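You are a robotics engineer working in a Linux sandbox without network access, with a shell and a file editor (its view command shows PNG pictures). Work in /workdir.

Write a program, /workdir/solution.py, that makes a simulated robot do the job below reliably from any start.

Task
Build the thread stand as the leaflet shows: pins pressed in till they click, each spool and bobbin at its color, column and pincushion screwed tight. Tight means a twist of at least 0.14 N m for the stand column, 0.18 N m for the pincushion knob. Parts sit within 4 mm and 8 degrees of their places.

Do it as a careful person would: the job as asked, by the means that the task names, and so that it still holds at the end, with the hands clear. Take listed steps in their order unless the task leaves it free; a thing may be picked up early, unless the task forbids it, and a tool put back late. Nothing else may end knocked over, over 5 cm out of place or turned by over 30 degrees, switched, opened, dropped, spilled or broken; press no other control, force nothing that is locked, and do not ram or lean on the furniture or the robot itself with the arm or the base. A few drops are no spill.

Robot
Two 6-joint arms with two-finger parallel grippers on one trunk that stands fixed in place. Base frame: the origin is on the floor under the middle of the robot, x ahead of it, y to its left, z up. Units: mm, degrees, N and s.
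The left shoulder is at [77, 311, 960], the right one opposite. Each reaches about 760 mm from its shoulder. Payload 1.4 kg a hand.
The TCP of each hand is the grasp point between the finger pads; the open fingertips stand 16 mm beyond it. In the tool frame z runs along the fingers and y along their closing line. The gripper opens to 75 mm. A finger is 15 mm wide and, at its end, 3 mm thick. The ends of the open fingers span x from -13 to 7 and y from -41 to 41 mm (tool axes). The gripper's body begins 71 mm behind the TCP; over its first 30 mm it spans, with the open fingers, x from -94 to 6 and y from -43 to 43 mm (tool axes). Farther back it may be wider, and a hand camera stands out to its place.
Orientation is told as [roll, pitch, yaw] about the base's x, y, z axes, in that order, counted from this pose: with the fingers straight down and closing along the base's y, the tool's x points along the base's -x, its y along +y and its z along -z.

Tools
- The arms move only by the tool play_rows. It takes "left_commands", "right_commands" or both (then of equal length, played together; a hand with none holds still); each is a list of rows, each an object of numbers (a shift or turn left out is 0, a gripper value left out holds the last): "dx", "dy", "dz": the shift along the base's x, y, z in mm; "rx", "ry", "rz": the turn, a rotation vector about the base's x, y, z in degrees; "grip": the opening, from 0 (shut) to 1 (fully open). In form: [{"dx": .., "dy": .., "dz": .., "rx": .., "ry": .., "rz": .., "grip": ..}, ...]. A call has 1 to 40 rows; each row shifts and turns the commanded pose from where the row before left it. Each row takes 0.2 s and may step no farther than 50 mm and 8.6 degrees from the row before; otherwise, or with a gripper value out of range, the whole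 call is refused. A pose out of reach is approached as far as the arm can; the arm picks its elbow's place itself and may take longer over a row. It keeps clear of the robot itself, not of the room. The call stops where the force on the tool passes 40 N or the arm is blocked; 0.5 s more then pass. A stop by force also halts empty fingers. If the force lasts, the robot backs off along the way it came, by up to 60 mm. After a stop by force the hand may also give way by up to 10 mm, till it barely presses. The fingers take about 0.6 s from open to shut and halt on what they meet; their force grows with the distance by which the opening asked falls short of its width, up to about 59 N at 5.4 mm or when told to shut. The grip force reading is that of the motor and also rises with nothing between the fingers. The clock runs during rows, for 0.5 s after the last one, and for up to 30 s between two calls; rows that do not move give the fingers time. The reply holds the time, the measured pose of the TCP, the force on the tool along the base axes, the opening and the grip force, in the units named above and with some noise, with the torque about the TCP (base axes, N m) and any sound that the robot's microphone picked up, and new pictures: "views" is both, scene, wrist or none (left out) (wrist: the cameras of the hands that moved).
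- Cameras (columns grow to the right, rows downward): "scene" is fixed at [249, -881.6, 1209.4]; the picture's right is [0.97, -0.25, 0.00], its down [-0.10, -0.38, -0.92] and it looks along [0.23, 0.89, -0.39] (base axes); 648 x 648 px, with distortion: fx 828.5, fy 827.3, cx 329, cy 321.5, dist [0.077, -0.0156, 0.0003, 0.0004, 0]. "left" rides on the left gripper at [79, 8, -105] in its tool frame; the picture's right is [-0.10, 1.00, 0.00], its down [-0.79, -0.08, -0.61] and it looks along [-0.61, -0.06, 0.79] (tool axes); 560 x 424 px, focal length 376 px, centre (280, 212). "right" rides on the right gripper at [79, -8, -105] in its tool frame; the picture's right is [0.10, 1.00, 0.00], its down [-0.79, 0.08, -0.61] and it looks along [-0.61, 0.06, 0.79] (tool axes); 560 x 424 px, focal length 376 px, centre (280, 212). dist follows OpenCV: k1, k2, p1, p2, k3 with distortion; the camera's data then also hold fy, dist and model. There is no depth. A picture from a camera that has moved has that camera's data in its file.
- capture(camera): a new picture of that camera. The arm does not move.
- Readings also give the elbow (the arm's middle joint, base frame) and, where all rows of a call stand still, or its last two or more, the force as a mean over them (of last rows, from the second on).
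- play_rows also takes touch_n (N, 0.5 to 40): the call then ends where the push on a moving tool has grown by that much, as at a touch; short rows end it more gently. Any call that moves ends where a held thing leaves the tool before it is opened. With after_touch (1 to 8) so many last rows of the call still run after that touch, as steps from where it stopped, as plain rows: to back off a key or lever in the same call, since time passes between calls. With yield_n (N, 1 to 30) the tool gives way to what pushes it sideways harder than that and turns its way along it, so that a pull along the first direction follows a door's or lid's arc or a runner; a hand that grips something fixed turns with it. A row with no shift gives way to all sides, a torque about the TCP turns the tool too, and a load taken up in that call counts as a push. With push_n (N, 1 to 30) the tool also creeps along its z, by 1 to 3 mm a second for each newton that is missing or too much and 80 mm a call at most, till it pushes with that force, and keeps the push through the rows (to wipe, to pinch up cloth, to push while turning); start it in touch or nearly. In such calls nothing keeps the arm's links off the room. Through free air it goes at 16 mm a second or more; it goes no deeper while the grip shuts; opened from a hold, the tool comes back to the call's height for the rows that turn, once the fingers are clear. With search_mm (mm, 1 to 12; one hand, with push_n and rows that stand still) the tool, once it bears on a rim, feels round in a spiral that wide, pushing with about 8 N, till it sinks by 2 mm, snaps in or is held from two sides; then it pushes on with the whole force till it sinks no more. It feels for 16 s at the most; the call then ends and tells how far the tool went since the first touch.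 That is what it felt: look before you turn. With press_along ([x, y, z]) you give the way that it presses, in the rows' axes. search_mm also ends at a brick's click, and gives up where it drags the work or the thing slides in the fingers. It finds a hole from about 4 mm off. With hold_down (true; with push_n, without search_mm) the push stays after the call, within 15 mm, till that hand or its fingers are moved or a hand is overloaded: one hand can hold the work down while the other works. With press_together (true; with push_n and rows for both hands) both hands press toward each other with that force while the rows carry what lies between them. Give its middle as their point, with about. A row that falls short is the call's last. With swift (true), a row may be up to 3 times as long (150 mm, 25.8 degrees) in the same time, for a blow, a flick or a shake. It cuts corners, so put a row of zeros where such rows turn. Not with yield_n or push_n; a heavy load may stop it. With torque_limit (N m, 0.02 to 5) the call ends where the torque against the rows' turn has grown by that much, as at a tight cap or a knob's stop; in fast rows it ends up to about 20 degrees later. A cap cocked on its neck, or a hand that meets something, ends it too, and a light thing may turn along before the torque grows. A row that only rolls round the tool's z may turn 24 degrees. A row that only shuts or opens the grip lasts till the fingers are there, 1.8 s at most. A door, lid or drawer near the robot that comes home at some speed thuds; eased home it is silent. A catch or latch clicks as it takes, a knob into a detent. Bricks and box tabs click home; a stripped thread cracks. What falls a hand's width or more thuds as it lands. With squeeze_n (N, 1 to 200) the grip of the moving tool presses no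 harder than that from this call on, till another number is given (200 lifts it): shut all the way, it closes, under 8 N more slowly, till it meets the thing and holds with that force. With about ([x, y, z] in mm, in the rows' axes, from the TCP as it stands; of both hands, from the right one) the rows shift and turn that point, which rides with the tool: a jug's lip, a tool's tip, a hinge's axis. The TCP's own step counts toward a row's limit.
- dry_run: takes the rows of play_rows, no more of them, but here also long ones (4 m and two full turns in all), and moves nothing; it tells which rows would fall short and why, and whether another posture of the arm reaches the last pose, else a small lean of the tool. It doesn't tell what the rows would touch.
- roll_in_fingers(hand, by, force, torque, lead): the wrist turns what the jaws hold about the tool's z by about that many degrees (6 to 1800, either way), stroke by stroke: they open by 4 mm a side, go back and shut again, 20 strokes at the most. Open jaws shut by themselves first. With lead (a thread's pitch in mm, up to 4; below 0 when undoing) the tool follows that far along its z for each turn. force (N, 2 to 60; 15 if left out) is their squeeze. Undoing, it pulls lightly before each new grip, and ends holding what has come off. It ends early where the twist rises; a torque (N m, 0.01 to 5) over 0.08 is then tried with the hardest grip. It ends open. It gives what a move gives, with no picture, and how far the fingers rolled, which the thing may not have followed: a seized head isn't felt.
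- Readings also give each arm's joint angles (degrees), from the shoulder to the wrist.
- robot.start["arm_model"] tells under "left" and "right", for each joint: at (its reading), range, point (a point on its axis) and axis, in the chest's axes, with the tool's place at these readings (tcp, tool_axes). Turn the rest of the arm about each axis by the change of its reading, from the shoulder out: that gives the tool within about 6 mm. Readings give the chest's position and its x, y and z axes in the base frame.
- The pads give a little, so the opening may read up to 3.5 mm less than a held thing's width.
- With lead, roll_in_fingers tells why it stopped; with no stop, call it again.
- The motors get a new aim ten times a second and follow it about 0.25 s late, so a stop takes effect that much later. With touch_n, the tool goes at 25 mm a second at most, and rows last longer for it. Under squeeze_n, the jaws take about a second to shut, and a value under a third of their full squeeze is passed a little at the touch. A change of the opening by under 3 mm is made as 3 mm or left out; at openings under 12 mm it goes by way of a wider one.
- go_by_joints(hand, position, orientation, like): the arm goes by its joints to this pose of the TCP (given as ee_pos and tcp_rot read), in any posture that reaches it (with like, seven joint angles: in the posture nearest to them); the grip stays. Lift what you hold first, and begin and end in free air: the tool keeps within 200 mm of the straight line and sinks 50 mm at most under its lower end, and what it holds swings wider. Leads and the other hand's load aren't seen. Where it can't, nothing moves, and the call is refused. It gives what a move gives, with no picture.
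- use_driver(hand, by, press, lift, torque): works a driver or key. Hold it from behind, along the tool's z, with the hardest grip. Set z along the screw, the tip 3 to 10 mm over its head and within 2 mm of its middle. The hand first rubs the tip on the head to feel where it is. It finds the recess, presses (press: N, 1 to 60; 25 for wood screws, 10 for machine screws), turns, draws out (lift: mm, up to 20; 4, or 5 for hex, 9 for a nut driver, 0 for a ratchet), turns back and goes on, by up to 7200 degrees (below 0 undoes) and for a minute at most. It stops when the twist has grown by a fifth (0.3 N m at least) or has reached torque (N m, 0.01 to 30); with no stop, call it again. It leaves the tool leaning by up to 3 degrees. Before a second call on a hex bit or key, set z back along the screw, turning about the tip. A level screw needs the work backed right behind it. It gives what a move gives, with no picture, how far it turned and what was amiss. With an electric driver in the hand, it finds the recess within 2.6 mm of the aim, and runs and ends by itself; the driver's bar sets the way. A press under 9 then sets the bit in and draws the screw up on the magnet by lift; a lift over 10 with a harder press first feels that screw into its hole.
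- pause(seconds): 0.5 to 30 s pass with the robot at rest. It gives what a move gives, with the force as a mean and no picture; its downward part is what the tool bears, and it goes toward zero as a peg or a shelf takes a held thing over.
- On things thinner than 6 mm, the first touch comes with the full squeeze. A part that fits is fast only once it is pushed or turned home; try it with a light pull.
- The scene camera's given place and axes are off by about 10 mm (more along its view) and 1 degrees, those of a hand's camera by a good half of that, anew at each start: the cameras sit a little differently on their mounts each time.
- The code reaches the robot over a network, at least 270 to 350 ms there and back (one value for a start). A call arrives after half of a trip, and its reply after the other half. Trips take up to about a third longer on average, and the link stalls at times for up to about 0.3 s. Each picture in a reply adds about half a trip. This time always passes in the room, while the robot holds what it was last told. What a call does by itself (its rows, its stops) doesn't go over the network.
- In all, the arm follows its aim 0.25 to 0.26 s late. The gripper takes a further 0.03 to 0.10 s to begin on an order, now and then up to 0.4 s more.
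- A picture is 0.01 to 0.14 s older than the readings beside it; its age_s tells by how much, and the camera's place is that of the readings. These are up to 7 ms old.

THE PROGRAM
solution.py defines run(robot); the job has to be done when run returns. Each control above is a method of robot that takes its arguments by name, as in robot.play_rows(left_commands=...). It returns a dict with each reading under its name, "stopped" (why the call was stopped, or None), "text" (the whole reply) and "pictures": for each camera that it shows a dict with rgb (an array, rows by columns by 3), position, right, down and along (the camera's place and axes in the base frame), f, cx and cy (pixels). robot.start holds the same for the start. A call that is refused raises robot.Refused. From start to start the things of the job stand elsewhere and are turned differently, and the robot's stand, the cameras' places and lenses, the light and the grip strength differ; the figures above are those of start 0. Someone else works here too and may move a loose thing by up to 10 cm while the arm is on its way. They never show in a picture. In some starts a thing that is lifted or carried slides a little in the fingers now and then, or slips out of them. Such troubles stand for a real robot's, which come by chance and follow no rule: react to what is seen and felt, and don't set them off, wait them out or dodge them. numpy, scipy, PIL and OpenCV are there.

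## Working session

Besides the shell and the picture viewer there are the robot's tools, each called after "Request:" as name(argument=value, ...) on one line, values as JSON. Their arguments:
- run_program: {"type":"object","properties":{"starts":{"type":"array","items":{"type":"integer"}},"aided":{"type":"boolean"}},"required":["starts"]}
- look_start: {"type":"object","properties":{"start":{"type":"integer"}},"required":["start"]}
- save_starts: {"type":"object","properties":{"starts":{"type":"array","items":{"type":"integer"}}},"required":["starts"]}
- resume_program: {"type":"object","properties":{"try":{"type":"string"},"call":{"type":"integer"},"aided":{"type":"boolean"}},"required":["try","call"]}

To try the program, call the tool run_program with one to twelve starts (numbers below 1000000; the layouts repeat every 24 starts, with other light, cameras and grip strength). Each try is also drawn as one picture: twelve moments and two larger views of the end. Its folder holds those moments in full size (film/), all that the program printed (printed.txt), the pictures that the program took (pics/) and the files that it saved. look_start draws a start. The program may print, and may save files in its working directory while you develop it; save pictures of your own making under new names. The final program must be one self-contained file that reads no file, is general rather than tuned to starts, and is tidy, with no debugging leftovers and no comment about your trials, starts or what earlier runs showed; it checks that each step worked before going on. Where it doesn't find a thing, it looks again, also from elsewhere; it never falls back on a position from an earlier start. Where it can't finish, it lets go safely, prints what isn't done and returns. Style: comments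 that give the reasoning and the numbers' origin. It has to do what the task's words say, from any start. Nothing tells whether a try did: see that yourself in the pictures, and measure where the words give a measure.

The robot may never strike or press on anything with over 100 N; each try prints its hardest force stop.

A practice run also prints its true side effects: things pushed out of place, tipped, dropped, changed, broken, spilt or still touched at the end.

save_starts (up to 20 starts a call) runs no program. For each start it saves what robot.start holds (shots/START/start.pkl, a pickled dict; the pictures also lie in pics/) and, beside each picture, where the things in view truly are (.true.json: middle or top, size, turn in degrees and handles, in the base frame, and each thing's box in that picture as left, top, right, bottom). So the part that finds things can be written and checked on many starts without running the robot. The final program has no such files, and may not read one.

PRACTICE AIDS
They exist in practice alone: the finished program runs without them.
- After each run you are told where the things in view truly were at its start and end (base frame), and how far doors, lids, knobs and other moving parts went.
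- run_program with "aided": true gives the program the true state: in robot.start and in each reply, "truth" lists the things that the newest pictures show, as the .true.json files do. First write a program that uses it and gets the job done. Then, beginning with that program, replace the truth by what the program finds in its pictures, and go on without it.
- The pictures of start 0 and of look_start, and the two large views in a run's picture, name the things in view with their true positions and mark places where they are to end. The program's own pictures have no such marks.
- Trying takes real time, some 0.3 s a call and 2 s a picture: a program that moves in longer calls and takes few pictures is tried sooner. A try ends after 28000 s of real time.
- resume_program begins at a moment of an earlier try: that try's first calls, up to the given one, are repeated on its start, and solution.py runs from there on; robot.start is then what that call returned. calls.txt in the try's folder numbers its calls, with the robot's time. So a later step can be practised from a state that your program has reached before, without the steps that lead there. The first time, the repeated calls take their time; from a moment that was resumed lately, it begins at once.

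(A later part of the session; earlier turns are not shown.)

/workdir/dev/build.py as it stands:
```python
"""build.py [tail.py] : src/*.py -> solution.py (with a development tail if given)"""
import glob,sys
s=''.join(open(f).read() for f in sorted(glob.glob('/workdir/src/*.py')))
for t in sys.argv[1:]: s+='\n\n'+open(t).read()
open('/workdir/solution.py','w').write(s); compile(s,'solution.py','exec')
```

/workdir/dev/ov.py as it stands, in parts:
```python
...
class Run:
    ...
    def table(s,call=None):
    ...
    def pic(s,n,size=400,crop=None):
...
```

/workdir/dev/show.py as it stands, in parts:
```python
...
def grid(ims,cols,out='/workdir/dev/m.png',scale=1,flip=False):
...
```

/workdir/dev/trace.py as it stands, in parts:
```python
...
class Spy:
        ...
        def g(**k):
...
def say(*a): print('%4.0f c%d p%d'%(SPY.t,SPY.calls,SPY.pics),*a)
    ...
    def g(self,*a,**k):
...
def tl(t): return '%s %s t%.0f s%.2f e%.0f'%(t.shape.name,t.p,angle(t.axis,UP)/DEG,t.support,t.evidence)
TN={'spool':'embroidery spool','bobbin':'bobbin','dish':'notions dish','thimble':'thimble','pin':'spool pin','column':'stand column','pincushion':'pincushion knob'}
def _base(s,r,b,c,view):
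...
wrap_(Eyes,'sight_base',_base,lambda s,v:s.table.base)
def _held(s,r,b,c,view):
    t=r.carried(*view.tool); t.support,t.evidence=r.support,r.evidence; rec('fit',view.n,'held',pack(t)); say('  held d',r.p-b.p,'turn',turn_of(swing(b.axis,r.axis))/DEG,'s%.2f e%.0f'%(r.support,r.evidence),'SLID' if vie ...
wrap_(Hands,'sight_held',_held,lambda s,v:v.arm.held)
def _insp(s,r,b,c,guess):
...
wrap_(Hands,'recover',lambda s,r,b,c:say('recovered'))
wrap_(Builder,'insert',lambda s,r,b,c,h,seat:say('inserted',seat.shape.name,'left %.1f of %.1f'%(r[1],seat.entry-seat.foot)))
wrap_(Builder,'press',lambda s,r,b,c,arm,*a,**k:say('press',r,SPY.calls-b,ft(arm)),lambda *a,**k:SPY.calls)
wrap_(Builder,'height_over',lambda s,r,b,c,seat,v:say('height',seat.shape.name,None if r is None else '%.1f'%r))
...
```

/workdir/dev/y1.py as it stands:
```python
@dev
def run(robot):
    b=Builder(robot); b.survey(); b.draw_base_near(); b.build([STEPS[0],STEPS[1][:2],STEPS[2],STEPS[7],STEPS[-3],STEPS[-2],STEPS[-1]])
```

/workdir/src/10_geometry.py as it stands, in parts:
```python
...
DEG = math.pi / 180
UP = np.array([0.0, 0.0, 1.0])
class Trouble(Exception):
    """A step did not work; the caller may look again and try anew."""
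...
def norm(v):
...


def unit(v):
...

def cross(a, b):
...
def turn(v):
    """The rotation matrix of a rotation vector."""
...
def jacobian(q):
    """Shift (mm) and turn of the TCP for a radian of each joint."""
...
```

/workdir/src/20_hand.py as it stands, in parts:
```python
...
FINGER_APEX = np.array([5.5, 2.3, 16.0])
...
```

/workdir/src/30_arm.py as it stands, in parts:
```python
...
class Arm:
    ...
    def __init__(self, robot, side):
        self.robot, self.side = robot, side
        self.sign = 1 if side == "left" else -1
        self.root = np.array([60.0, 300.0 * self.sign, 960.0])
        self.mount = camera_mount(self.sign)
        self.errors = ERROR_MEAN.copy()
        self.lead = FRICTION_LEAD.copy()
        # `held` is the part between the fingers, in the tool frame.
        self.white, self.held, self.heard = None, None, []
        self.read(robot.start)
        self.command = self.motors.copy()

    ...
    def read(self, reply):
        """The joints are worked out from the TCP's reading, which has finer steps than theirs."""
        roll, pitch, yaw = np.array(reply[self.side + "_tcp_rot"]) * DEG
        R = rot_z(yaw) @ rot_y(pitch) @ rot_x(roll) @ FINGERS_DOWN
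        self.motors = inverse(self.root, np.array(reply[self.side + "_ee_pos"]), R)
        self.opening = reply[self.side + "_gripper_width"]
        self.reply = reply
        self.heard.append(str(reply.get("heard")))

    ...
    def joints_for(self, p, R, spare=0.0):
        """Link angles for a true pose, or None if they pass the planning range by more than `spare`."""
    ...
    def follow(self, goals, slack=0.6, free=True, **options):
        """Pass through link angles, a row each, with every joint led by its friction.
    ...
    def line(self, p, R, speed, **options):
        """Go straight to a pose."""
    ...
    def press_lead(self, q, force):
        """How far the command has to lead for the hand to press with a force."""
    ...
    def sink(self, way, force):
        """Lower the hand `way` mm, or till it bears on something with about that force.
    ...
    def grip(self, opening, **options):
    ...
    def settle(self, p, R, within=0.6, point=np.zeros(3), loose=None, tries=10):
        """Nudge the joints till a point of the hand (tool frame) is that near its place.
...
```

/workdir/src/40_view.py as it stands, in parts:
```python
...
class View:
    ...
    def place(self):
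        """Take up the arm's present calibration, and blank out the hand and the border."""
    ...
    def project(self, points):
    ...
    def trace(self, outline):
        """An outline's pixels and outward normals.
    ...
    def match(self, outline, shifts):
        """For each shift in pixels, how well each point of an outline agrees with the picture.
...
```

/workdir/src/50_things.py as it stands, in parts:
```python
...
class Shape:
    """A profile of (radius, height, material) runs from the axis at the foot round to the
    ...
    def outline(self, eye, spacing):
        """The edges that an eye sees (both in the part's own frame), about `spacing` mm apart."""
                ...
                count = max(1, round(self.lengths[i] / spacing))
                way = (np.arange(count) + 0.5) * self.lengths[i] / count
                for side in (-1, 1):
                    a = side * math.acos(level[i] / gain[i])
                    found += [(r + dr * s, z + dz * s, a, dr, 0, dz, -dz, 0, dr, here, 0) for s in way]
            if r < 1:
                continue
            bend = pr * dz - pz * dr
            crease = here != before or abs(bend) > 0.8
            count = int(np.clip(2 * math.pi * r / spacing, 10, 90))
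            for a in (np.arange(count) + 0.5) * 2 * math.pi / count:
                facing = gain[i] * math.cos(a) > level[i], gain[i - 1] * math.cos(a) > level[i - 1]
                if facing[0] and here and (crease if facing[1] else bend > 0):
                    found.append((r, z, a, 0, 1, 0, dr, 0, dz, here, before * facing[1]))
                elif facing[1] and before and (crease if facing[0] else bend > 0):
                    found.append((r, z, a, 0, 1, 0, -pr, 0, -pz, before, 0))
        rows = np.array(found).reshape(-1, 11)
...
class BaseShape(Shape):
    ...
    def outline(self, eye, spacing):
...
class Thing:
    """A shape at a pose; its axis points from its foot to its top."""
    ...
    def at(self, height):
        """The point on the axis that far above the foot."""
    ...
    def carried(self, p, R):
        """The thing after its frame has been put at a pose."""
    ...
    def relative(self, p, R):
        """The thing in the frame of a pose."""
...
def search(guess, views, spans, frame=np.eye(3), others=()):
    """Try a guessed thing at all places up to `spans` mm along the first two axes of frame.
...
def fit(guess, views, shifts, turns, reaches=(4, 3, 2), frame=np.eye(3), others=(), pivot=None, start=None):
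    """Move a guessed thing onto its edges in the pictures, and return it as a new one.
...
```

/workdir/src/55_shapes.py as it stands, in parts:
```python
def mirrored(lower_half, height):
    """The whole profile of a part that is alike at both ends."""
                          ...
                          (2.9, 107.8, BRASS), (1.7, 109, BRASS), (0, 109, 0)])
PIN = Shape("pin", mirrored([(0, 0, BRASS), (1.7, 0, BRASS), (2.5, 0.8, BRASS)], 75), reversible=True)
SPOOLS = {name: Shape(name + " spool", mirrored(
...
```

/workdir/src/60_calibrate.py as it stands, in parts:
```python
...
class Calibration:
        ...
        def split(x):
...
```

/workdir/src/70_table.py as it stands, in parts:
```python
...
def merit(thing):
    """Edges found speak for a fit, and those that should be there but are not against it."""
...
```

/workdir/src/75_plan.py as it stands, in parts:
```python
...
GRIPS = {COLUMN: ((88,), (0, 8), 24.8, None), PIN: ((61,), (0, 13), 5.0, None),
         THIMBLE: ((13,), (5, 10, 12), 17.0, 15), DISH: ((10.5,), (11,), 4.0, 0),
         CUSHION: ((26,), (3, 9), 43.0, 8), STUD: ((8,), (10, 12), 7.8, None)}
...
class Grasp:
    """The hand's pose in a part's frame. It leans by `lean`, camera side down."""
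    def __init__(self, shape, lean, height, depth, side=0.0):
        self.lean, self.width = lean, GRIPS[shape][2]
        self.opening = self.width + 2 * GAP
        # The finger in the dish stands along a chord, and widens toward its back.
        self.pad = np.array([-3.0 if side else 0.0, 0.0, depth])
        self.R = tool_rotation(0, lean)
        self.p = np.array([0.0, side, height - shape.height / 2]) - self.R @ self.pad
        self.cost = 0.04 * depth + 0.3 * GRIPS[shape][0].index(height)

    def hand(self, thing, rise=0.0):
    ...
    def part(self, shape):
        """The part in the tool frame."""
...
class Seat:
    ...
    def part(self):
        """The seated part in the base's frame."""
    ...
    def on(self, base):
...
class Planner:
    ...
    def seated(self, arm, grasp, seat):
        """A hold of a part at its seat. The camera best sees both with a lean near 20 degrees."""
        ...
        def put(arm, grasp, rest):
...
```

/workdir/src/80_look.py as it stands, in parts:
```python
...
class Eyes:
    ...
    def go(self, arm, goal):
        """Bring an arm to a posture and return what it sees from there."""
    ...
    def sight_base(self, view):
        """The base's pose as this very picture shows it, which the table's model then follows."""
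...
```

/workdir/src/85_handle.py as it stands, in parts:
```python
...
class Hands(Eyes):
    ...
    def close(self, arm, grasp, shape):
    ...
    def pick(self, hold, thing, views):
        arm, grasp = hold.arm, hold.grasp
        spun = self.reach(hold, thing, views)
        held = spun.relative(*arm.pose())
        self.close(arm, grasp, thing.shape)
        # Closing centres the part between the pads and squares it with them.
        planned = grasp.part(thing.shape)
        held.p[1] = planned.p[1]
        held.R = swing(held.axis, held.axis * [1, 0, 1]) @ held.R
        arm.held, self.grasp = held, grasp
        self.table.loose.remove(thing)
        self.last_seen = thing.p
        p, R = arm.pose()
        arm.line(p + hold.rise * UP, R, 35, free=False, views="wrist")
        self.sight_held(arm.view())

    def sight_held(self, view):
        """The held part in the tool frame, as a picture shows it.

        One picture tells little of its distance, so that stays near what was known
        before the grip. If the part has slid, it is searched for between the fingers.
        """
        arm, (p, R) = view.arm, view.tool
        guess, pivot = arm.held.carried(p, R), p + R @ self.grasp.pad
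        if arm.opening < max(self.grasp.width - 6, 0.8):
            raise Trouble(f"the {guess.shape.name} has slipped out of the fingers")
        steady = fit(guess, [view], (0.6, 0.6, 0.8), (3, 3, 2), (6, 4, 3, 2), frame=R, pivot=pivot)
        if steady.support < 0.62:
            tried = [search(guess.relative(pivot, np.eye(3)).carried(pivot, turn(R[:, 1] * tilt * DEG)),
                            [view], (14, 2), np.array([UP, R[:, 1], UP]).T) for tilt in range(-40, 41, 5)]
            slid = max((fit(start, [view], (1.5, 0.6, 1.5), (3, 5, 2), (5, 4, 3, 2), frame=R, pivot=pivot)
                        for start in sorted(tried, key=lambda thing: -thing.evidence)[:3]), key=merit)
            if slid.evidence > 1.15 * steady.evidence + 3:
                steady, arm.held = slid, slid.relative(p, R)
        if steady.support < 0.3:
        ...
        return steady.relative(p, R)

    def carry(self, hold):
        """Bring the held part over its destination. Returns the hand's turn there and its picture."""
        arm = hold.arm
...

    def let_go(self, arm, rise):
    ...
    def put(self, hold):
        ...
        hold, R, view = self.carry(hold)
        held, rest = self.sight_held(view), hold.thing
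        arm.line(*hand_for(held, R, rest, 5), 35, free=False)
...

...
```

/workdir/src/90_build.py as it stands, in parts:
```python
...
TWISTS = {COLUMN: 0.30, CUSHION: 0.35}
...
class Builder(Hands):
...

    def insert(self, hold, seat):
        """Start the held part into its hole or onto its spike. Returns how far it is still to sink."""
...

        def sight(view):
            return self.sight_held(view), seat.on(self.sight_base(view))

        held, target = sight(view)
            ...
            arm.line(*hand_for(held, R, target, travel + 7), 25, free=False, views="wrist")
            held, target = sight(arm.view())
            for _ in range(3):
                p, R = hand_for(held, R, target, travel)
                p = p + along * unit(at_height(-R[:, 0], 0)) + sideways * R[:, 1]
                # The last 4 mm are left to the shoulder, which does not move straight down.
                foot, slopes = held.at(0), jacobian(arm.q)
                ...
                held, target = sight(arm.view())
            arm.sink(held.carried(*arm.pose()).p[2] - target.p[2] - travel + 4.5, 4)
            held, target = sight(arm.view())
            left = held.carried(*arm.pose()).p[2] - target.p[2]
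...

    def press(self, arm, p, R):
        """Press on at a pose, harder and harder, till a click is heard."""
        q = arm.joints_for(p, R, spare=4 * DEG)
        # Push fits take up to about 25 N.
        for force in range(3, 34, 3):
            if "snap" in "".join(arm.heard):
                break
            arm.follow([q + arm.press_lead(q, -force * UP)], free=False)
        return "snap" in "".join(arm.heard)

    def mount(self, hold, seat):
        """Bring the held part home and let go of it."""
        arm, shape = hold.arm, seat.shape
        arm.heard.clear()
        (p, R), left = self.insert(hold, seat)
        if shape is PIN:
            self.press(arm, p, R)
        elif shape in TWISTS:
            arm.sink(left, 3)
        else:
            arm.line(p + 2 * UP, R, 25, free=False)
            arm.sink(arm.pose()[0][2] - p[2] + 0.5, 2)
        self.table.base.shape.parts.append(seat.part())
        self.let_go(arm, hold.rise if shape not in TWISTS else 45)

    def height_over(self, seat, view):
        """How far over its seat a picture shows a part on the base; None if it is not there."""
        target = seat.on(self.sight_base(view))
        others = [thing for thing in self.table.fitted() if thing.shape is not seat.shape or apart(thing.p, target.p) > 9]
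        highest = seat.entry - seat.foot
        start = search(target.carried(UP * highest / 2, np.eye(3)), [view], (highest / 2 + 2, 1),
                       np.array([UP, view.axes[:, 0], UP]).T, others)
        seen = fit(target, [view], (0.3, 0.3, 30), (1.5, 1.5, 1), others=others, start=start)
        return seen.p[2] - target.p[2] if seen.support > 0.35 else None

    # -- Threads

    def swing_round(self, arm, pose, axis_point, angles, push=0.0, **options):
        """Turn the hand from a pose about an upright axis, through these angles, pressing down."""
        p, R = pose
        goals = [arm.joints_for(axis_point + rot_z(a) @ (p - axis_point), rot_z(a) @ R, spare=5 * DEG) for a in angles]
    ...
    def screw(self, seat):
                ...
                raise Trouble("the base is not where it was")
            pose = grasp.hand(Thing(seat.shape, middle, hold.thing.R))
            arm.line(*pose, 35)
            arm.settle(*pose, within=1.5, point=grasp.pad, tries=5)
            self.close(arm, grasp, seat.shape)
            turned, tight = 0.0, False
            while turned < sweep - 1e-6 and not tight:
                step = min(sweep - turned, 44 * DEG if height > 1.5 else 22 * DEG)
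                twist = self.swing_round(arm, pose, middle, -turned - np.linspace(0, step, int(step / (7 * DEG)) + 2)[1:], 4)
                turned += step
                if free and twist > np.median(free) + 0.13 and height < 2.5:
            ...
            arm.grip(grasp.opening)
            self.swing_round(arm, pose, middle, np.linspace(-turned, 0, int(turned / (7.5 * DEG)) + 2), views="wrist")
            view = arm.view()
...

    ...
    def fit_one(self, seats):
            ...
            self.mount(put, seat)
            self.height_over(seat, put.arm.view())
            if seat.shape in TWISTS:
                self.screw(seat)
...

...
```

View /workdir/dev/m.png

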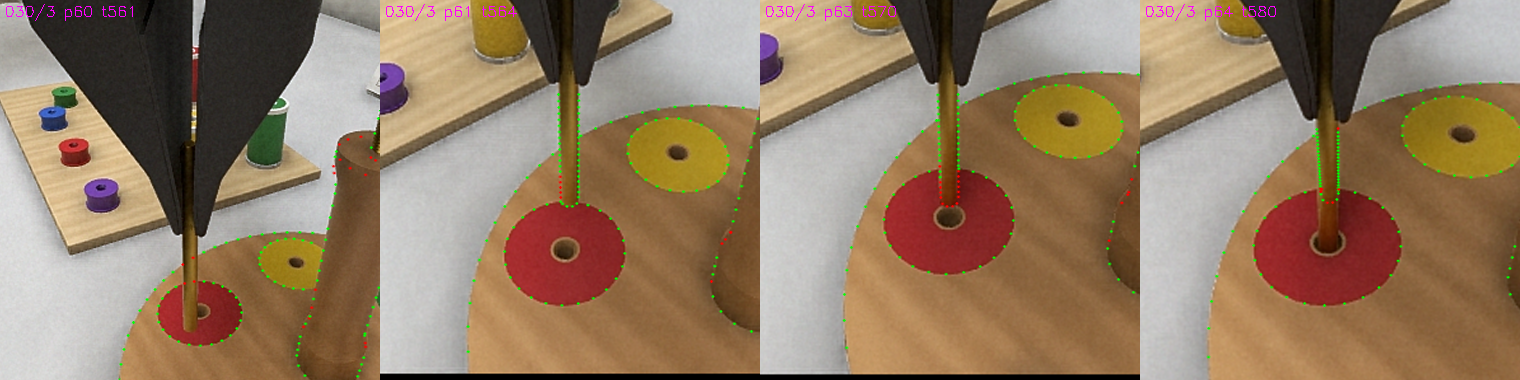

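```bash
cd /workdir && python - <<'E'
def sub(f,a,b,n=1):
    s=open(f).read(); assert s.count(a)>=1,(f,a); open(f,'w').write(s.replace(a,b))
def between(f,a,b,new):
    s=open(f).read(); i=s.index(a); j=s.index(b,i) if b else len(s); open(f,'w').write(s[:i]+new+s[j:])
open('/workdir/dev/ed.py','w').write('''def sub(f,a,b):
    f='/workdir/src/'+f if '/' not in f else f; s=open(f).read(); assert s.count(a)>=1,(f,a); open(f,'w').write(s.replace(a,b))
def between(f,a,b,new):
    f='/workdir/src/'+f if '/' not in f else f; s=open(f).read(); i=s.index(a); j=s.index(b,i) if b else len(s); open(f,'w').write(s[:i]+new+s[j:])
''')
sub('src/55_shapes.py','''PIN = Shape("pin", mirrored([(0, 0, BRASS), (1.7, 0, BRASS), (2.5, 0.8, BRASS)], 75), reversible=True)''',
'''# A pin's end mirrors the colour of the disc that it nears.
GLOSS = BRASS | WOOD | DARK | RED | YELLOW | GREEN
PIN = Shape("pin", mirrored([(0, 0, GLOSS), (1.7, 0, GLOSS), (2.5, 0.8, GLOSS), (2.5, 12, BRASS)], 75), reversible=True)''')
sub('src/50_things.py',"crease = here != before or abs(bend) > 0.8","crease = not here & before or abs(bend) > 0.8")
sub('src/75_plan.py',"0.3 * GRIPS[shape][0].index(height)","0.3 * (height != GRIPS[shape][0][0])")
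between('src/85_handle.py','    def sight_held','    def carry','''    def sight_held(self, view, may_have_slid=True):
        """The held part in the tool frame, as a picture shows it.

        One picture tells little of its distance, so that stays near what was known
        before the grip, unless the part has clearly slid down or tipped between the fingers.
        """
        arm, (p, R) = view.arm, view.tool
        guess, pivot = arm.held.carried(p, R), p + R @ self.grasp.pad
        if arm.opening < max(self.grasp.width - 6, 0.8):
            raise Trouble(f"the {guess.shape.name} has slipped out of the fingers")

        def fitted(start):
            return fit(start, [view], (0.6, 0.6, 0.8), (3, 3, 2), (6, 4, 3, 2), frame=R, pivot=pivot)

        def slid(tilt):
            tipped = guess.relative(pivot, np.eye(3)).carried(pivot, turn(R[:, 1] * tilt * DEG))
            return search(tipped, [view], (14, 1.5), np.array([UP, R[:, 1], UP]).T)

        seen = steady = fitted(guess)
        if may_have_slid:
            lower = fitted(slid(0))
            if norm(lower.p - seen.p) > 1.5 and merit(lower) > 1.08 * merit(seen) + 1:
                seen = lower
            if seen.support < 0.5:
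                tipped = max((fitted(slid(tilt)) for tilt in range(-42, 43, 6)), key=lambda thing: thing.support)
                seen = tipped if tipped.support > seen.support + 0.15 else seen
            if seen is not steady:
                arm.held = seen.relative(p, R)
        if seen.support < 0.3:
            raise Trouble(f"the {guess.shape.name} does not show between the fingers")
        return seen.relative(p, R)

''')
f='src/90_build.py'
sub(f,'''        def sight(view):
            return self.sight_held(view), seat.on(self.sight_base(view))
''','''        def sight(view, may_have_slid=True):
            return self.sight_held(view, may_have_slid), seat.on(self.sight_base(view))
''')
sub(f,'''travel + 4.5, 4)
            held, target = sight(arm.view())''','''travel + 4.5, 4)
            held, target = sight(arm.view(), may_have_slid=False)''')
between(f,'    def press(self','    def height_over','''    def press(self, arm, p, R):
        """Press on at a pose, harder and harder, till a click is heard. Push fits take up to about 25 N."""
        q = arm.joints_for(p, R, spare=4 * DEG)
        if q is None:
            raise Trouble(f"the {arm.side} arm cannot press there")
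        for force in range(3, 37, 3):
            if arm.clicked:
                break
            arm.follow([q + arm.press_lead(q, -force * UP)], free=False)

    def press_top(self, arm, seat):
        """Press a started pin home with the shut fingers' ends, for when it slides in their grip."""
        holds = [self.planner.seated(arm, Grasp(PIN, lean * DEG, PIN.height + 4, FINGER_APEX[2]), seat)
                 for lean in range(0, 25, 6)]
        hold = next(filter(None, holds), None)
        if hold is None:
            raise Trouble("the pin's top is out of reach")
        view = self.go(arm, arm.joints_for(*hold.grasp.hand(hold.thing, 25)))
        height = self.height_over(seat, view) or 0.0
        p, R = hold.grasp.hand(Thing(PIN, seat.on(self.table.base).p, hold.thing.R))
        arm.grip(0)
        arm.line(p + height * UP, R, 25)
        self.hover(arm, p + (height - 4) * UP, R, hold.grasp.pad)
        arm.sink(6, 3)
        self.press(arm, p - 4 * UP, R)
        self.let_go(arm, 30)

    def mount(self, hold, seat):
        """Bring the held part home and let go of it."""
        arm, shape = hold.arm, seat.shape
        arm.clicked = False
        (p, R), left = self.insert(hold, seat)
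        if shape is PIN:
            self.press(arm, p, R)
        elif shape in TWISTS:
            arm.sink(left, 3)
        else:
            arm.line(p + 2 * UP, R, 25, free=False)
            arm.sink(arm.pose()[0][2] - p[2] + 0.5, 2)
        self.table.base.shape.parts.append(seat.part())
        self.let_go(arm, hold.rise)

''')
between(f,'    def insert(self','    def insert(self','''    def hover(self, arm, p, R, point, tries=10):
        """Settle a point of the hand 4 mm short of a pose, on the way that the shoulder alone would take it."""
        slopes = jacobian(arm.q)
        down = unit(slopes[:3, 1] + cross(slopes[3:, 1], R @ point))
        return arm.settle(p + 4 * down / down[2], R, within=0.55, point=point, loose=down, tries=tries)

''')
between(f,'                # The last 4 mm are left','                held, target = sight(arm.view())\n            arm.sink','''                if self.hover(arm, p, R, held.at(0), tries=0) < 0.7:
                    break
                self.hover(arm, p, R, held.at(0))
''')
between(f,'            pose = grasp.hand(Thing(seat.shape, middle','            turned, tight = 0.0','''            pose = grasp.hand(Thing(seat.shape, middle, hold.thing.R))
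            if norm(pose[0] - arm.pose()[0]) > 3:
                arm.line(*pose, 35)
                arm.settle(*pose, within=2.2, point=grasp.pad, tries=4)
            self.close(arm, grasp, seat.shape)
            # The fingers have drawn the part between them.
            pose = p, R = arm.pose()
            middle = middle - R[:, 1] * ((middle - p) @ R[:, 1])
''')
sub(f,"44 * DEG if height > 1.5 else 22 * DEG","sweep if height > 2.2 else 22 * DEG")
sub(f,'''            self.swing_round(arm, pose, middle, np.linspace(-turned, 0,''','''            self.swing_round(arm, grasp.hand(Thing(seat.shape, middle, hold.thing.R)), middle, np.linspace(-turned, 0,''')
sub(f,'''            self.height_over(seat, put.arm.view())
''','''            height = self.height_over(seat, put.arm.view())
            if seat.shape is PIN and not put.arm.clicked:
                self.press_top(put.arm, seat)
                self.height_over(seat, put.arm.view())
''')
sub('src/30_arm.py',"self.white, self.held, self.heard = None, None, []","self.white, self.held, self.clicked = None, None, False")
sub('src/30_arm.py','''self.heard.append(str(reply.get("heard")))''','''self.clicked |= "snap" in str(reply.get("heard"))''')
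sub('dev/trace.py',"def _held(s,r,b,c,view):","def _held(s,r,b,c,view,*a):")
sub('dev/trace.py',"lambda s,v:v.arm.held","lambda s,v,*a:v.arm.held")
sub('dev/trace.py',"say('press',r,","say('press',arm.clicked,")
E
python dev/build.py dev/trace.py dev/y1.py; cat > dev/t3.py <<'E'
from ov import *
r=Run('030_start3')
for n in (59,60,61,62,63,64):
    w=r.view(n); g=w.held.carried(*w.tool); p,R=w.tool
    a=fit(g,[w],(.6,.6,.8),(3,3,2),(6,4,3,2),frame=R,pivot=p); o=[]
    for d in (-6,-3,3,6):
        g2=g.carried(d*UP,np.eye(3)); b=fit(g2,[w],(.6,.6,.8),(3,3,2),(6,4,3,2),frame=R,pivot=p); c=fit(search(g2,[w],(14,1.5),np.array([UP,R[:,1],UP]).T),[w],(.6,.6,.8),(3,3,2),(6,4,3,2),frame=R,pivot=p)
        o.append('%.1f/%.0f %.1f/%.0f'%((b.p-a.p)[2],merit(b),(c.p-a.p)[2],merit(c)))
    print(n,a.p-g.p,'%.2f %.0f'%(a.support,merit(a)),o)
E
cd dev; python t3.py
```

```text
59 [ 0.02 -0.04 -0.19] 0.94 26 ['-5.6/29 -2.3/28', '-2.8/28 -1.5/27', '2.8/25 0.3/26', '5.7/21 1.2/25']
60 [ 0.13 -0.06 -0.18] 0.86 23 ['-6.1/22 -1.7/24', '-2.8/25 -0.9/25', '2.8/22 0.3/23', '5.8/17 1.2/22']
61 [ 0.09 -0.03 -0.22] 0.87 23 ['-5.8/23 -1.7/25', '-2.9/26 -0.9/24', '2.8/21 0.3/23', '5.9/20 1.2/22']
62 [-0.   -0.18 -0.35] 0.68 16 ['-5.6/20 -10.8/17', '-2.8/18 -1.6/16', '2.9/15 -0.4/17', '6.0/15 -0.1/17']
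63 [-0.46 -0.68 -0.4 ] 0.65 15 ['-5.9/17 -9.4/17', '-2.9/17 -7.8/17', '3.1/14 0.3/15', '6.0/15 -0.0/15']
64 [ 0.4   0.27 -0.12] 0.61 13 ['-5.7/14 -1.0/12', '-2.9/14 -0.2/13', '2.9/12 1.6/12', '5.7/9 1.9/11']
```

```bash
cd /workdir/dev; cat > t3.py <<'E'
from ov import *
r=Run('030_start3')
for n in (59,60,61,62,63,64):
    w=r.view(n); g=w.held.carried(*w.tool); p,R=w.tool
    g=fit(g,[w],(.6,.6,.8),(3,3,2),(6,4,3,2),frame=R,pivot=p)
    ol=g.outline(w); low=(ol[0]-g.at(0))@g.axis<4; sl=np.arange(-10,6.1,1)
    sc=w.match([c[low] for c in ol],w.project(g.at(0)+np.outer(sl,g.axis))-w.project(g.at(0))).mean(0)
    print(n,low.sum(),(sc*100).astype(int))
E
python t3.py; python ov.py 030_start3 '[59,60,62,63]' 4 300 18
```

```text
59 6 [-14 -15 -13 -18 -18  -9  -9  10  14  76  85  81  55  24  12  24  37]
60 6 [-18  -3  27  24   8 -12 -24 -10   7  44  61  49  24  18  -5  14  16]
61 6 [-25 -25 -25 -23 -22 -25 -23 -23 -14  43  55  25  16   5  -7  -3  -2]
62 6 [ 56  37  23 -11 -14 -12  -9  -5   5  -1  34  -4 -12  -5  -4  -4  -5]
63 6 [-25 -10  13  62  70  51  -4 -22 -25 -16 -13   1   8   3 -16 -15 -18]
64 6 [-21 -20 -22 -20 -22 -25 -15   1  22  53  60  44  -6 -10  -7 -16 -15]
```

View /workdir/dev/m.png

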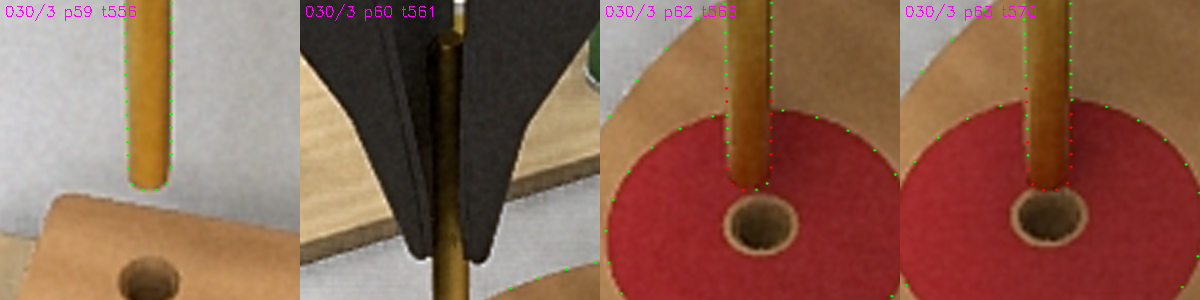

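```bash
cd /workdir/dev && python - <<'E'
from ed import *
between('85_handle.py','    def sight_held','    def carry','''    def sight_held(self, view, carried=False):
        """The held part in the tool frame, as a picture shows it.

        One picture tells little of its distance, so that stays near what was known before
        the grip. After a carry, or if it fits badly, it may have slid down or tipped.
        """
        arm, (p, R) = view.arm, view.tool
        guess, pivot = arm.held.carried(p, R), p + R @ self.grasp.pad
        if arm.opening < max(self.grasp.width - 6, 0.8):
            raise Trouble(f"the {guess.shape.name} has slipped out of the fingers")

        def fitted(start):
            return fit(start, [view], (0.6, 0.6, 0.8), (3, 3, 2), (6, 4, 3, 2), frame=R, pivot=pivot)

        def slid(thing):
            """The thing slid to where its foot's outline fits clearly better, if there is such a place."""
            outline, slides = thing.outline(view), np.outer(np.arange(-28, 9) / 2, UP)
            foot = (outline[0] - thing.at(0)) @ thing.axis < 4
            scores = view.match([column[foot] for column in outline],
                                view.project(thing.at(0) + slides) - view.project(thing.at(0))).sum(0) / max(foot.sum(), 1)
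            clearly = scores.max() > max(0.35, scores[26:31].max() + 0.2)
            return thing.carried(slides[scores.argmax()], np.eye(3)) if clearly else thing

        seen = steady = fitted(guess)
        if carried and (lower := slid(guess)) is not guess:
            seen = max(fitted(lower), steady, key=lambda thing: thing.support - 0.05 * (thing is steady))
        if seen.support < 0.45:
            tipped = [guess.relative(pivot, np.eye(3)).carried(pivot, turn(R[:, 1] * tilt * DEG)) for tilt in range(-42, 43, 6)]
            seen = max([seen] + [fitted(slid(thing)) for thing in tipped],
                       key=lambda thing: thing.support + 0.15 * (thing is seen))
        if seen.support < 0.3:
            raise Trouble(f"the {guess.shape.name} does not show between the fingers")
        if seen is not steady:
            arm.held = seen.relative(p, R)
        return seen.relative(p, R)

''')
sub('85_handle.py',"        self.sight_held(arm.view())\n","        self.sight_held(arm.view(), carried=True)\n")
sub('85_handle.py',"held, rest = self.sight_held(view), hold.thing","held, rest = self.sight_held(view, carried=True), hold.thing")
f='90_build.py'
sub(f,'''        def sight(view, may_have_slid=True):
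            return self.sight_held(view, may_have_slid), seat.on(self.sight_base(view))

        held, target = sight(view)
''','''        def sight(view, carried=False):
            return self.sight_held(view, carried), seat.on(self.sight_base(view))

        held, target = sight(view, carried=True)
''')
sub(f,"sight(arm.view(), may_have_slid=False)","sight(arm.view())")
sub('/workdir/dev/trace.py',"def _held(s,r,b,c,view,*a):","def _held(s,r,b,c,view,*a,**k):")
sub('/workdir/dev/trace.py',"lambda s,v,*a:v.arm.held","lambda s,v,*a,**k:v.arm.held")
E
cd ..; python dev/build.py dev/trace.py dev/y1.py
cat > dev/sm.py <<'E'
"""sm.py run: one-line-per-step summary of all its starts"""
import sys,glob,re
for d in sorted(glob.glob(f'/workdir/runs/{sys.argv[1]}*'),key=lambda d:int(d.split('start')[1])):
    L=open(d+'/out.txt').read().split('\n'); o=[]; sinks=0; cur=''
    for i,l in enumerate(L):
        w=l.split()
        if 'Traceback' in l: o.append('CRASH '+' '.join(x.strip() for x in L[i:] if 'Error' in x or 'Trouble' in x)[:150]+' @'+[x.split()[-1] for x in L[i:] if x.startswith('  File')][-1])
        elif l.startswith('Trouble'): o.append('<'+l[9:].replace('the ','')[:60]+' '+L[i-1].split()[2]+'>')
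        elif len(w)<4: continue
        elif w[3]=='=====':
            n=''.join(x[0] for x in w[4:-1])+(w[-1][:3] if w[-1]!='pincushion' else 'cush') if len(w)>4 else 'drag'; o.append('|'+n); sinks=0
        elif w[3]=='inspect' and 'None' in l: o.append('miss')
        elif w[3]=='sink': sinks+=1
        elif w[3]=='inserted': o[-1]+='' if sinks==1 else f'x{sinks}'
        elif w[3]=='put': o.append('put')
        elif w[3]=='STOP': o.append('STOP:'+l.split('STOP')[1][:40])
        elif w[3]=='heard' and 'snap' not in l: o.append('HEARD:'+w[4])
        elif 'SLID' in l: o.append('slid'+w[2])
        elif w[3]=='press': o.append('' if w[4]=='True' else 'noclick')
        elif w[3]=='height' and w[4] not in('column','pincushion') and (w[-1]=='None' or abs(float(w[-1]))>1.5): o.append('h='+w[-1]+w[2])
        elif w[3]=='swing' and int(w[6])>6: cur=w[8]
        elif w[3]=='END': o.append(f't{w[0]} cpu{w[-1]}')
        if cur and (len(w)>3 and w[3] in('=====','END')): o.insert(-1,'T'+cur); cur=''
    print(d.split('/')[-1],' '.join(x for x in o if x).replace(' |','|'))
E
```

```text
(no output)
```

Request:
run_program(starts=[3,1,4,9], aided=true)

```text
start 3: the program ran to its end; ended at 1516 s after 665 calls; force stops 0; side effects: none; picture: runs/031_start3/film.png
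truly, at the start (base frame, mm): thread stand base middle [535.0, 5.0, 767.0], turned -95.0 degrees; embroidery spool middle [480.0, 296.0, 780.0], turned 86.0 degrees; bobbin middle [356.0, 244.0, 764.0], turned 86.0 degrees; embroidery spool middle [412.0, 180.0, 780.0], turned 86.0 degrees; bobbin middle [420.0, 300.0, 764.0], turned 86.0 degrees; embroidery spool middle [472.0, 176.0, 780.0], turned 86.0 degrees; bobbin middle [382.0, 341.0, 764.0], turned 7.0 degrees; embroidery spool middle [549.0, 338.0, 772.0], turned 16.0 degrees; bobbin middle [360.0, 304.0, 764.0], turned 86.0 degrees; embroidery spool middle [476.0, 236.0, 780.0], turned 86.0 degrees; bobbin middle [352.0, 184.0, 764.0], turned 86.0 degrees; notions dish middle [330.0, -185.0, 765.0], turned 4.0 degrees; thimble middle [455.0, -279.0, 769.0], turned -140.0 degrees; spool pin middle [489.0, -169.0, 799.0], turned 89.0 degrees; spool pin middle [488.0, -206.0, 799.0], turned 89.0 degrees; spool pin middle [487.0, -243.0, 799.0], turned 89.0 degrees
truly, at the end (base frame, mm): thread stand base middle [383.0, 11.0, 767.0], turned -93.0 degrees; embroidery spool middle [472.0, 176.0, 780.0], turned 86.0 degrees; embroidery spool middle [549.0, 338.0, 772.0], turned 16.0 degrees; embroidery spool middle [476.0, 236.0, 780.0], turned 86.0 degrees; notions dish middle [383.0, 11.0, 875.0], turned 87.0 degrees; thimble middle [456.0, -279.0, 769.0], turned -140.0 degrees; spool pin middle [413.0, 59.0, 798.0], turned 104.0 degrees; spool pin middle [487.0, -243.0, 799.0], turned 89.0 degrees; spool pin middle [487.0, -280.0, 799.0], turned 89.0 degrees; spool pin middle [486.0, -317.0, 799.0], turned 89.0 degrees; stand column middle [383.0, 11.0, 827.0], turned 119.0 degrees; pincushion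 knob middle [383.0, 11.0, 896.0], turned -134.0 degrees; spool board middle [418.0, 270.0, 754.0], turned -94.0 degrees; pin board middle [415.0, -241.0, 764.0], turned -91.0 degrees

start 1: the program ran to its end; ended at 244 s after 83 calls; force stops 0; side effects: stand column is still touched; picture: runs/031_start1/film.png
truly, at the start (base frame, mm): thread stand base middle [490.0, 71.0, 767.0], turned 91.0 degrees; embroidery spool middle [576.0, 344.0, 780.0], turned -72.0 degrees; bobbin middle [430.0, 290.0, 764.0], turned 90.0 degrees; embroidery spool middle [490.0, 230.0, 780.0], turned 90.0 degrees; bobbin middle [492.0, 309.0, 764.0], turned 75.0 degrees; embroidery spool middle [550.0, 230.0, 780.0], turned 90.0 degrees; bobbin middle [479.0, 457.0, 756.0], turned -75.0 degrees; embroidery spool middle [579.0, 399.0, 780.0], turned 58.0 degrees; bobbin middle [440.0, 383.0, 764.0], turned 170.0 degrees; embroidery spool middle [550.0, 290.0, 780.0], turned 90.0 degrees; bobbin middle [444.0, 242.0, 764.0], turned -64.0 degrees; notions dish middle [375.0, -133.0, 765.0], turned -71.0 degrees; thimble middle [418.0, -293.0, 769.0], turned 155.0 degrees; spool pin middle [514.0, -120.0, 799.0], turned 98.0 degrees; spool pin middle [519.0, -157.0, 799.0], turned 98.0 degrees; spool pin middle [525.0, -194.0, 799.0], turned 98.0 degrees
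truly, at the end (base frame, mm): thread stand base middle [419.0, 38.0, 767.0], turned 96.0 degrees; embroidery spool middle [576.0, 344.0, 780.0], turned -72.0 degrees; bobbin middle [430.0, 290.0, 764.0], turned 90.0 degrees; embroidery spool middle [490.0, 230.0, 780.0], turned 90.0 degrees; bobbin middle [492.0, 309.0, 764.0], turned 75.0 degrees; embroidery spool middle [550.0, 230.0, 780.0], turned 90.0 degrees; bobbin middle [479.0, 457.0, 756.0], turned -75.0 degrees; embroidery spool middle [579.0, 399.0, 780.0], turned 58.0 degrees; bobbin middle [440.0, 383.0, 764.0], turned 170.0 degrees; embroidery spool middle [550.0, 290.0, 780.0], turned 90.0 degrees; bobbin middle [444.0, 242.0, 764.0], turned -64.0 degrees; notions dish middle [375.0, -133.0, 765.0], turned -71.0 degrees; thimble middle [418.0, -293.0, 769.0], turned 155.0 degrees; spool pin middle [514.0, -120.0, 799.0], turned 98.0 degrees; spool pin middle [519.0, -157.0, 799.0], turned 98.0 degrees; spool pin middle [524.0, -194.0, 799.0], turned 98.0 degrees

start 4: the program ran to its end; ended at 2703 s after 1065 calls; force stops 0; side effects: none; picture: runs/031_start4/film.png
truly, at the start (base frame, mm): thread stand base middle [504.0, -28.0, 767.0], turned -103.0 degrees; embroidery spool middle [549.0, 282.0, 772.0], turned -156.0 degrees; bobbin middle [380.0, 190.0, 764.0], turned 90.0 degrees; embroidery spool middle [426.0, 162.0, 780.0], turned 132.0 degrees; bobbin middle [447.0, 295.0, 764.0], turned -79.0 degrees; embroidery spool middle [529.0, 124.0, 780.0], turned -52.0 degrees; bobbin middle [359.0, 375.0, 756.0], turned 152.0 degrees; embroidery spool middle [513.0, 338.0, 780.0], turned -113.0 degrees; bobbin middle [363.0, 234.0, 764.0], turned -124.0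 degrees; embroidery spool middle [518.0, 203.0, 780.0], turned 123.0 degrees; bobbin middle [366.0, 148.0, 764.0], turned -173.0 degrees; notions dish middle [408.0, -191.0, 765.0], turned -73.0 degrees; thimble middle [523.0, -404.0, 758.0], turned 114.0 degrees; spool pin middle [493.0, -216.0, 799.0], turned 87.0 degrees; spool pin middle [492.0, -252.0, 799.0], turned 87.0 degrees; spool pin middle [490.0, -289.0, 799.0], turned 87.0 degrees
truly, at the end (base frame, mm): thread stand base middle [377.0, -5.0, 767.0], turned -118.0 degrees; embroidery spool middle [374.0, 53.0, 794.0], turned 140.0 degrees; bobbin middle [374.0, 52.0, 823.0], turned 74.0 degrees; embroidery spool middle [426.0, 162.0, 780.0], turned 132.0 degrees; bobbin middle [447.0, 295.0, 764.0], turned -79.0 degrees; embroidery spool middle [529.0, 124.0, 780.0], turned -52.0 degrees; bobbin middle [359.0, 375.0, 756.0], turned 152.0 degrees; embroidery spool middle [513.0, 338.0, 780.0], turned -113.0 degrees; bobbin middle [363.0, 234.0, 764.0], turned -124.0 degrees; embroidery spool middle [518.0, 203.0, 780.0], turned 123.0 degrees; bobbin middle [366.0, 148.0, 764.0], turned -173.0 degrees; notions dish middle [377.0, -5.0, 875.0], turned -46.0 degrees; thimble middle [523.0, -404.0, 758.0], turned 114.0 degrees; spool pin middle [439.0, -291.0, 760.0], turned 100.0 degrees; spool pin middle [425.0, 25.0, 798.0], turned 120.0 degrees; spool pin middle [375.0, 52.0, 798.0], turned 142.0 degrees

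start 9: the program ran to its end; ended at 907 s after 422 calls; force stops 0; side effects: stand pin4 is still touched; picture: runs/031_start9/film.png
truly, at the start (base frame, mm): thread stand base middle [588.0, -52.0, 767.0], turned -93.0 degrees; embroidery spool middle [588.0, 256.0, 780.0], turned -79.0 degrees; bobbin middle [395.0, 226.0, 760.0], turned -92.0 degrees; embroidery spool middle [452.0, 164.0, 780.0], turned -106.0 degrees; bobbin middle [482.0, 274.0, 764.0], turned 31.0 degrees; embroidery spool middle [525.0, 147.0, 780.0], turned -172.0 degrees; bobbin middle [406.0, 332.0, 760.0], turned 78.0 degrees; embroidery spool middle [573.0, 370.0, 772.0], turned -142.0 degrees; bobbin middle [417.0, 267.0, 764.0], turned -67.0 degrees; embroidery spool middle [548.0, 188.0, 780.0], turned 79.0 degrees; bobbin middle [445.0, 94.0, 756.0], turned -93.0 degrees; notions dish middle [365.0, -427.0, 764.0], turned -97.0 degrees; thimble middle [347.0, -191.0, 758.0], turned 86.0 degrees; spool pin middle [533.0, -232.0, 799.0], turned 90.0 degrees; spool pin middle [533.0, -269.0, 799.0], turned 90.0 degrees; spool pin middle [533.0, -306.0, 799.0], turned 90.0 degrees
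truly, at the end (base frame, mm): thread stand base middle [415.0, -16.0, 767.0], turned -142.0 degrees; embroidery spool middle [452.0, 164.0, 780.0], turned -106.0 degrees; embroidery spool middle [525.0, 147.0, 780.0], turned -172.0 degrees; embroidery spool middle [548.0, 188.0, 780.0], turned 79.0 degrees; bobbin middle [445.0, 94.0, 756.0], turned -93.0 degrees; notions dish middle [365.0, -427.0, 764.0], turned -97.0 degrees; thimble middle [347.0, -191.0, 758.0], turned 86.0 degrees; spool pin middle [483.0, -336.0, 760.0], turned 53.0 degrees; spool pin middle [535.0, -307.0, 800.0], turned 90.0 degrees; spool pin middle [465.0, -319.0, 790.0], turned 72.0 degrees; spool pin middle [534.0, -379.0, 799.0], turned 90.0 degrees; stand column middle [415.0, -16.0, 827.0], turned 122.0 degrees; pincushion knob middle [445.0, -228.0, 783.0], turned 111.0 degrees; pin board middle [461.0, -306.0, 764.0], turned -90.0 degrees; spool board middle [495.0, 229.0, 754.0], turned -101.0 degrees; thread stand leaflet middle [790.0, -40.0, 883.0], turned -90.0 degrees
```

```bash
cd /workdir && python dev/sm.py 031 | cut -c1-1500
```

```text
031_start1 |drag|col <column does not show between fingers p41> CRASH raise Trouble(f"the {guess.shape.name} does not show between the fingers") <run_path>.Trouble: the column does not show between the fingers raise Trou @sight_held CRASH raise Trouble(f"the {guess.shape.name} does not show between the fingers") <run_path>.Trouble: the column does not show between the fingers @sight_held t244 cpu36
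031_start3 |drag|col T0.40|pin h=7.8p64|pin h=7.2p74|rspox2 h=Nonep89|rbob|thi miss miss <fingers did not close on thimble p113>|thi <thimble is not where it was p120>|thi <there is no way to bring thimble to its place p122>|thi <there is no way to bring thimble to its place p124>|thi <there is no way to bring thimble to its place p126>|thi <fingers did not close on thimble p130>|thi <there is no way to bring thimble to its place p133>|dis|cush miss <right arm was stopped: row 14 (row 14: arm would meet robot' p151>|cush T0.48 t1516 cpu82
031_start4 |drag|col T0.43|pin STOP: stopped in row 2 (right hand): the arm  <right arm was stopped: stopped in row 2 (right hand): arm wa p63> put|pin slidp71x6 h=6.5p103|pin miss miss miss miss miss miss miss miss miss miss miss miss <pin is nowhere to be seen p151>|pin slidp156 h=8.2p163|rspo miss slidp175 h=Nonep181|rbob|thi miss miss miss miss miss <thimble is nowhere to be seen p227>|thi miss miss miss <thimble is nowhere to be seen p253>|thi miss <there is no way to bring thimble to its place p277>|thi <there is no way to bring thimble to its place p279>|thi <fingers did not close on thimble p283>|thi <there is no way to bring thimble to its place p287>|thi <there is no way to bring thimble to its place p289>|disx2|cush miss miss miss <pincushion is nowhere to be seen p336>|cush miss <pincushion is nowhere to be seen p358>|cush miss <pincushion is nowhere to be seen p380>|cush miss <pincushion is nowhere to be seen p402>|cush miss <pincushion is nowhere to be seen p424>|cush miss <pincushion is nowhere to be seen p446>|cush miss <pincushion is nowhere to be seen p468> t2703 cpu138
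031_start9 |drag|col T0.44|pin STOP: stopped in row 2 (right hand): the arm  <right arm was stopped: stopped in row 2 (right hand): arm wa p68> slidp70 put|pin noclick HEARD:thud <right arm was stopped: row 2 (row 2: arm is stretched; short p83>|pin <there is no way to bring pin to its place p85>|pin miss STOP: stopped in row 2 (right hand): the arm  <right arm was stopped: stopped in row 2 (right hand): arm wa p98> slidp102 put|pin <there is no way to bring pin to its place p105>|pin <pin is not where it was p108>|pin <pin does not show between fingers p113> CRASH raise Trouble(f"the {guess.shape.name} does not show between the fingers") <run_path>.Trouble: the pin does not show between the fingers raise Trouble @sight_held CRASH raise Trouble(f"the {guess.shape.name} does not show between the fingers") <run_path>.Trouble: the pin does not show between the fingers @sight_held t906 cpu52
```

```bash
cd /workdir && grep -B14 "does not show" runs/031_start1/out.txt | head -16 | cut -c1-150; echo; grep -B9 -A3 -m1 STOP runs/031_start4/out.txt | cut -c1-260; echo; grep -B24 -A3 -m1 "heard.*thud" runs/031_start9/out.txt | cut -c1-200; grep -B4 -m1 "would meet" runs/031_start3/out.txt | cut -c1-260; cd dev; python - <<'E'
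from ov import *
a,b,c=Run('031_start1'),Run('031_start3'),Run('031_start9')
grid([a.pic(39,380,70),a.pic(41,380,70),b.pic(64,380),b.pic(89,380),c.pic(80,380),c.pic(82,380),c.pic(83,380),c.pic(84,380)],4)
E
```

```text
 200 c57 p36   refit 1 d [-1.5 -0.3 -0.1] s0.66 e81
 200 c57 p36   refit 4 d [ 0.  -0.  -0.1] s0.56 e255
 205 c60 p36   settle 1.1 in 2
 206 c61 p36   close 22.8 56.6
 209 c62 p37   held d [ 0.9  0.8 -0. ] turn [-1.1  0.5  0.4] s0.63 e62  w 22.9
 213 c63 p38   base [429.5  34.6 760. ] d [ 0.4 -1.  -0. ] yaw+0.2 s0.85 e79
 213 c63 p38   held d [ 1.1  0.9 -0. ] turn [-1.3  0.6  0.4] s0.53 e52  w 22.9
 213 c63 p38   base [429.5  34.6 760. ] d [ 0. -0. -0.] yaw+0.0 s0.85 e79
 215 c64 p39   held d [1.  1.1 0. ] turn [-1.6  0.6  0.5] s0.61 e59  w 22.9
 215 c64 p39   base [429.5  34.6 759.6] d [-0.   0.  -0.4] yaw-0.2 s0.89 e90
 223 c70 p39   settle 0.4 in 6
 224 c71 p40   held d [0.9 1.5 0.2] turn [-2.3  0.5  0.7] s0.61 e60  w 22.8
 224 c71 p40   base [429.7  35.1 760. ] d [ 0.3  0.5 -0. ] yaw+0.1 s0.86 e87
 235 c80 p40   settle 0.5 in 9
 237 c81 p41 ! sight_held the column does not show between the fingers
 237 c81 p41 ! insert the column does not show between the fingers

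 540 c199 p61   held d [-0.3  0.   0.4] turn [-0.4 -0.7  0.1] s0.87 e37  w 3.6
 540 c199 p61   base [364.8  -8.3 761. ] d [-0.5 -0.9  1. ] yaw-0.1 s0.68 e80
 550 c207 p61   settle 0.4 in 8
 552 c208 p62   held d [-0.4  0.1  0.3] turn [-0.3 -0.8  0.1] s0.83 e35  w 3.6
 552 c208 p62   base [364.9  -7.9 760.6] d [0.1 0.4 0.6] yaw+0.1 s0.67 e94
 564 c215 p62   sink 8.8: [-0.8 -1.4 -8.4] in 7 F [-5.  -4.1  3.8]
 565 c216 p63   held d [-0.3  0.2  0.3] turn [-0.4 -0.6  0.1] s0.85 e36  w 3.6
 565 c216 p63   base [364.1  -8.6 760.2] d [-0.9 -0.7  0.2] yaw-0.3 s0.68 e99
 565 c216 p63 inserted pin left 6.9 of 10.1
 578 c226 p63 STOP stopped in row 2 (right hand): the arm was blocked; the commanded pose is now the measured one
 579 c227 p63 ! press the right arm was stopped: stopped in row 2 (right hand): the arm was blocked; the commanded pose is now the measured one
 579 c227 p63 ! fit_one the right arm was stopped: stopped in row 2 (right hand): the arm was blocked; the commanded pose is now the measured one
Trouble: the right arm was stopped: stopped in row 2 (right hand): the arm was blocked; the commanded pose is now the measured one

 652 c275 p75   refit 1 d [ 1.4  0.8 -0.9] s0.70 e56
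 652 c275 p75   refit 4 d [ 0.1  0.3 -0.2] s0.58 e185
 654 c276 p75   settle 0.9 in 0
 655 c277 p75   close 4.0 58.1
 658 c278 p76   held d [-0.9 -0.   0.6] turn [-0.2 -1.8  0.1] s0.87 e37  w 4.0
 662 c279 p77   base [403.6 -17.  761. ] d [0.3 0.2 1. ] yaw-0.2 s0.67 e72
 662 c279 p77   held d [-0.9 -0.1  0.6] turn [-0.1 -2.   0. ] s0.83 e35  w 4.0
 662 c279 p77   base [403.6 -17.  761. ] d [ 0. -0.  1.] yaw+0.0 s0.65 e70
 664 c280 p78   held d [-0.3 -0.1  0.3] turn [ 0.5 -0.4 -0.2] s0.60 e25  w 4.0
 664 c280 p78   base [403.5 -17.3 760.2] d [-0.1 -0.3  0.2] yaw+0.1 s0.59 e72
 677 c290 p78   settle 2.9 in 10
 678 c291 p79   held d [-0.3 -0.1  0.4] turn [-0.8 -0.5  0.2] s0.57 e24  w 4.0
 678 c291 p79   base [403.5 -17.6 760.5] d [-0.  -0.4  0.5] yaw-0.2 s0.58 e70
 690 c301 p79   settle 1.3 in 10
 691 c302 p80   held d [-0.9 -0.1  0.5] turn [ 0.3 -1.8 -0.1] s0.61 e26  w 4.0
 691 c302 p80   base [403.4 -17.7 760.5] d [-0.1 -0.   0.5] yaw+0.1 s0.56 e70
 704 c312 p80   settle 0.9 in 10
 705 c313 p81   held d [ 0.6 -0.3  0. ] turn [-0.1  1.8  0. ] s0.59 e25  w 4.0
 705 c313 p81   base [404.  -17.2 760.7] d [0.6 0.5 0.7] yaw-0.0 s0.58 e74
 707 c314 p81   sink 7.4: [-3.6  1.3 -7.6] in 1 F [-4.7 -4.5 -0.4]
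 708 c315 p82   held d [-1.5 -0.1  0.5] turn [-0.1 -3.3  0. ] s0.50 e20  w 4.0
 708 c315 p82   base [404.  -17.  760.6] d [0.  0.2 0.6] yaw+0.2 s0.61 e90
 708 c315 p82 inserted pin left 5.7 of 10.1
 724 c327 p82 press False 12 F [ 2.6  2.3 10.8]
 727 c329 p82 heard thud
 729 c331 p83 ! fit_one the right arm was stopped: row 2 (row 2: the arm is stretched; short by 8.0 mm and 1.0 degrees)
Trouble: the right arm was stopped: row 2 (row 2: the arm is stretched; short by 8.0 mm and 1.0 degrees)
 729 c331 p83 recovered
 982 c439 p145   base [378.6  10.2 763.3] d [ 0.  -0.6  3.3] yaw+0.4 s0.68 e204
 982 c439 p145 height dish 0.1
 982 c439 p145 ===== pincushion
 990 c441 p147 inspect pincushion [ 338.2 -282.1  780.9] -> None cpu1
1006 c446 p151 ! fit_one the right arm was stopped: row 14 (row 14: the arm would meet the robot's body; short by 4.0 mm and 3.0 degrees)Traceback (most recent call last):
  File "<stdin>", line 3, in <module>
  File "/workdir/dev/ov.py", line 27, in pic
    w=s.view(n); F=s.fits(n); T=list(F.values()); main=[t for k,t in F.items() if k!='base']
  File "/workdir/dev/ov.py", line 20, in view
    v=s.V[n]; a=s.arms[v['side']]; a.motors,a.command,a.opening,a.white=v['motors'],v['command'],v['opening'],v['white']; a.held=unpack(v['held'])
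      ~~~^^^
KeyError: 83
```

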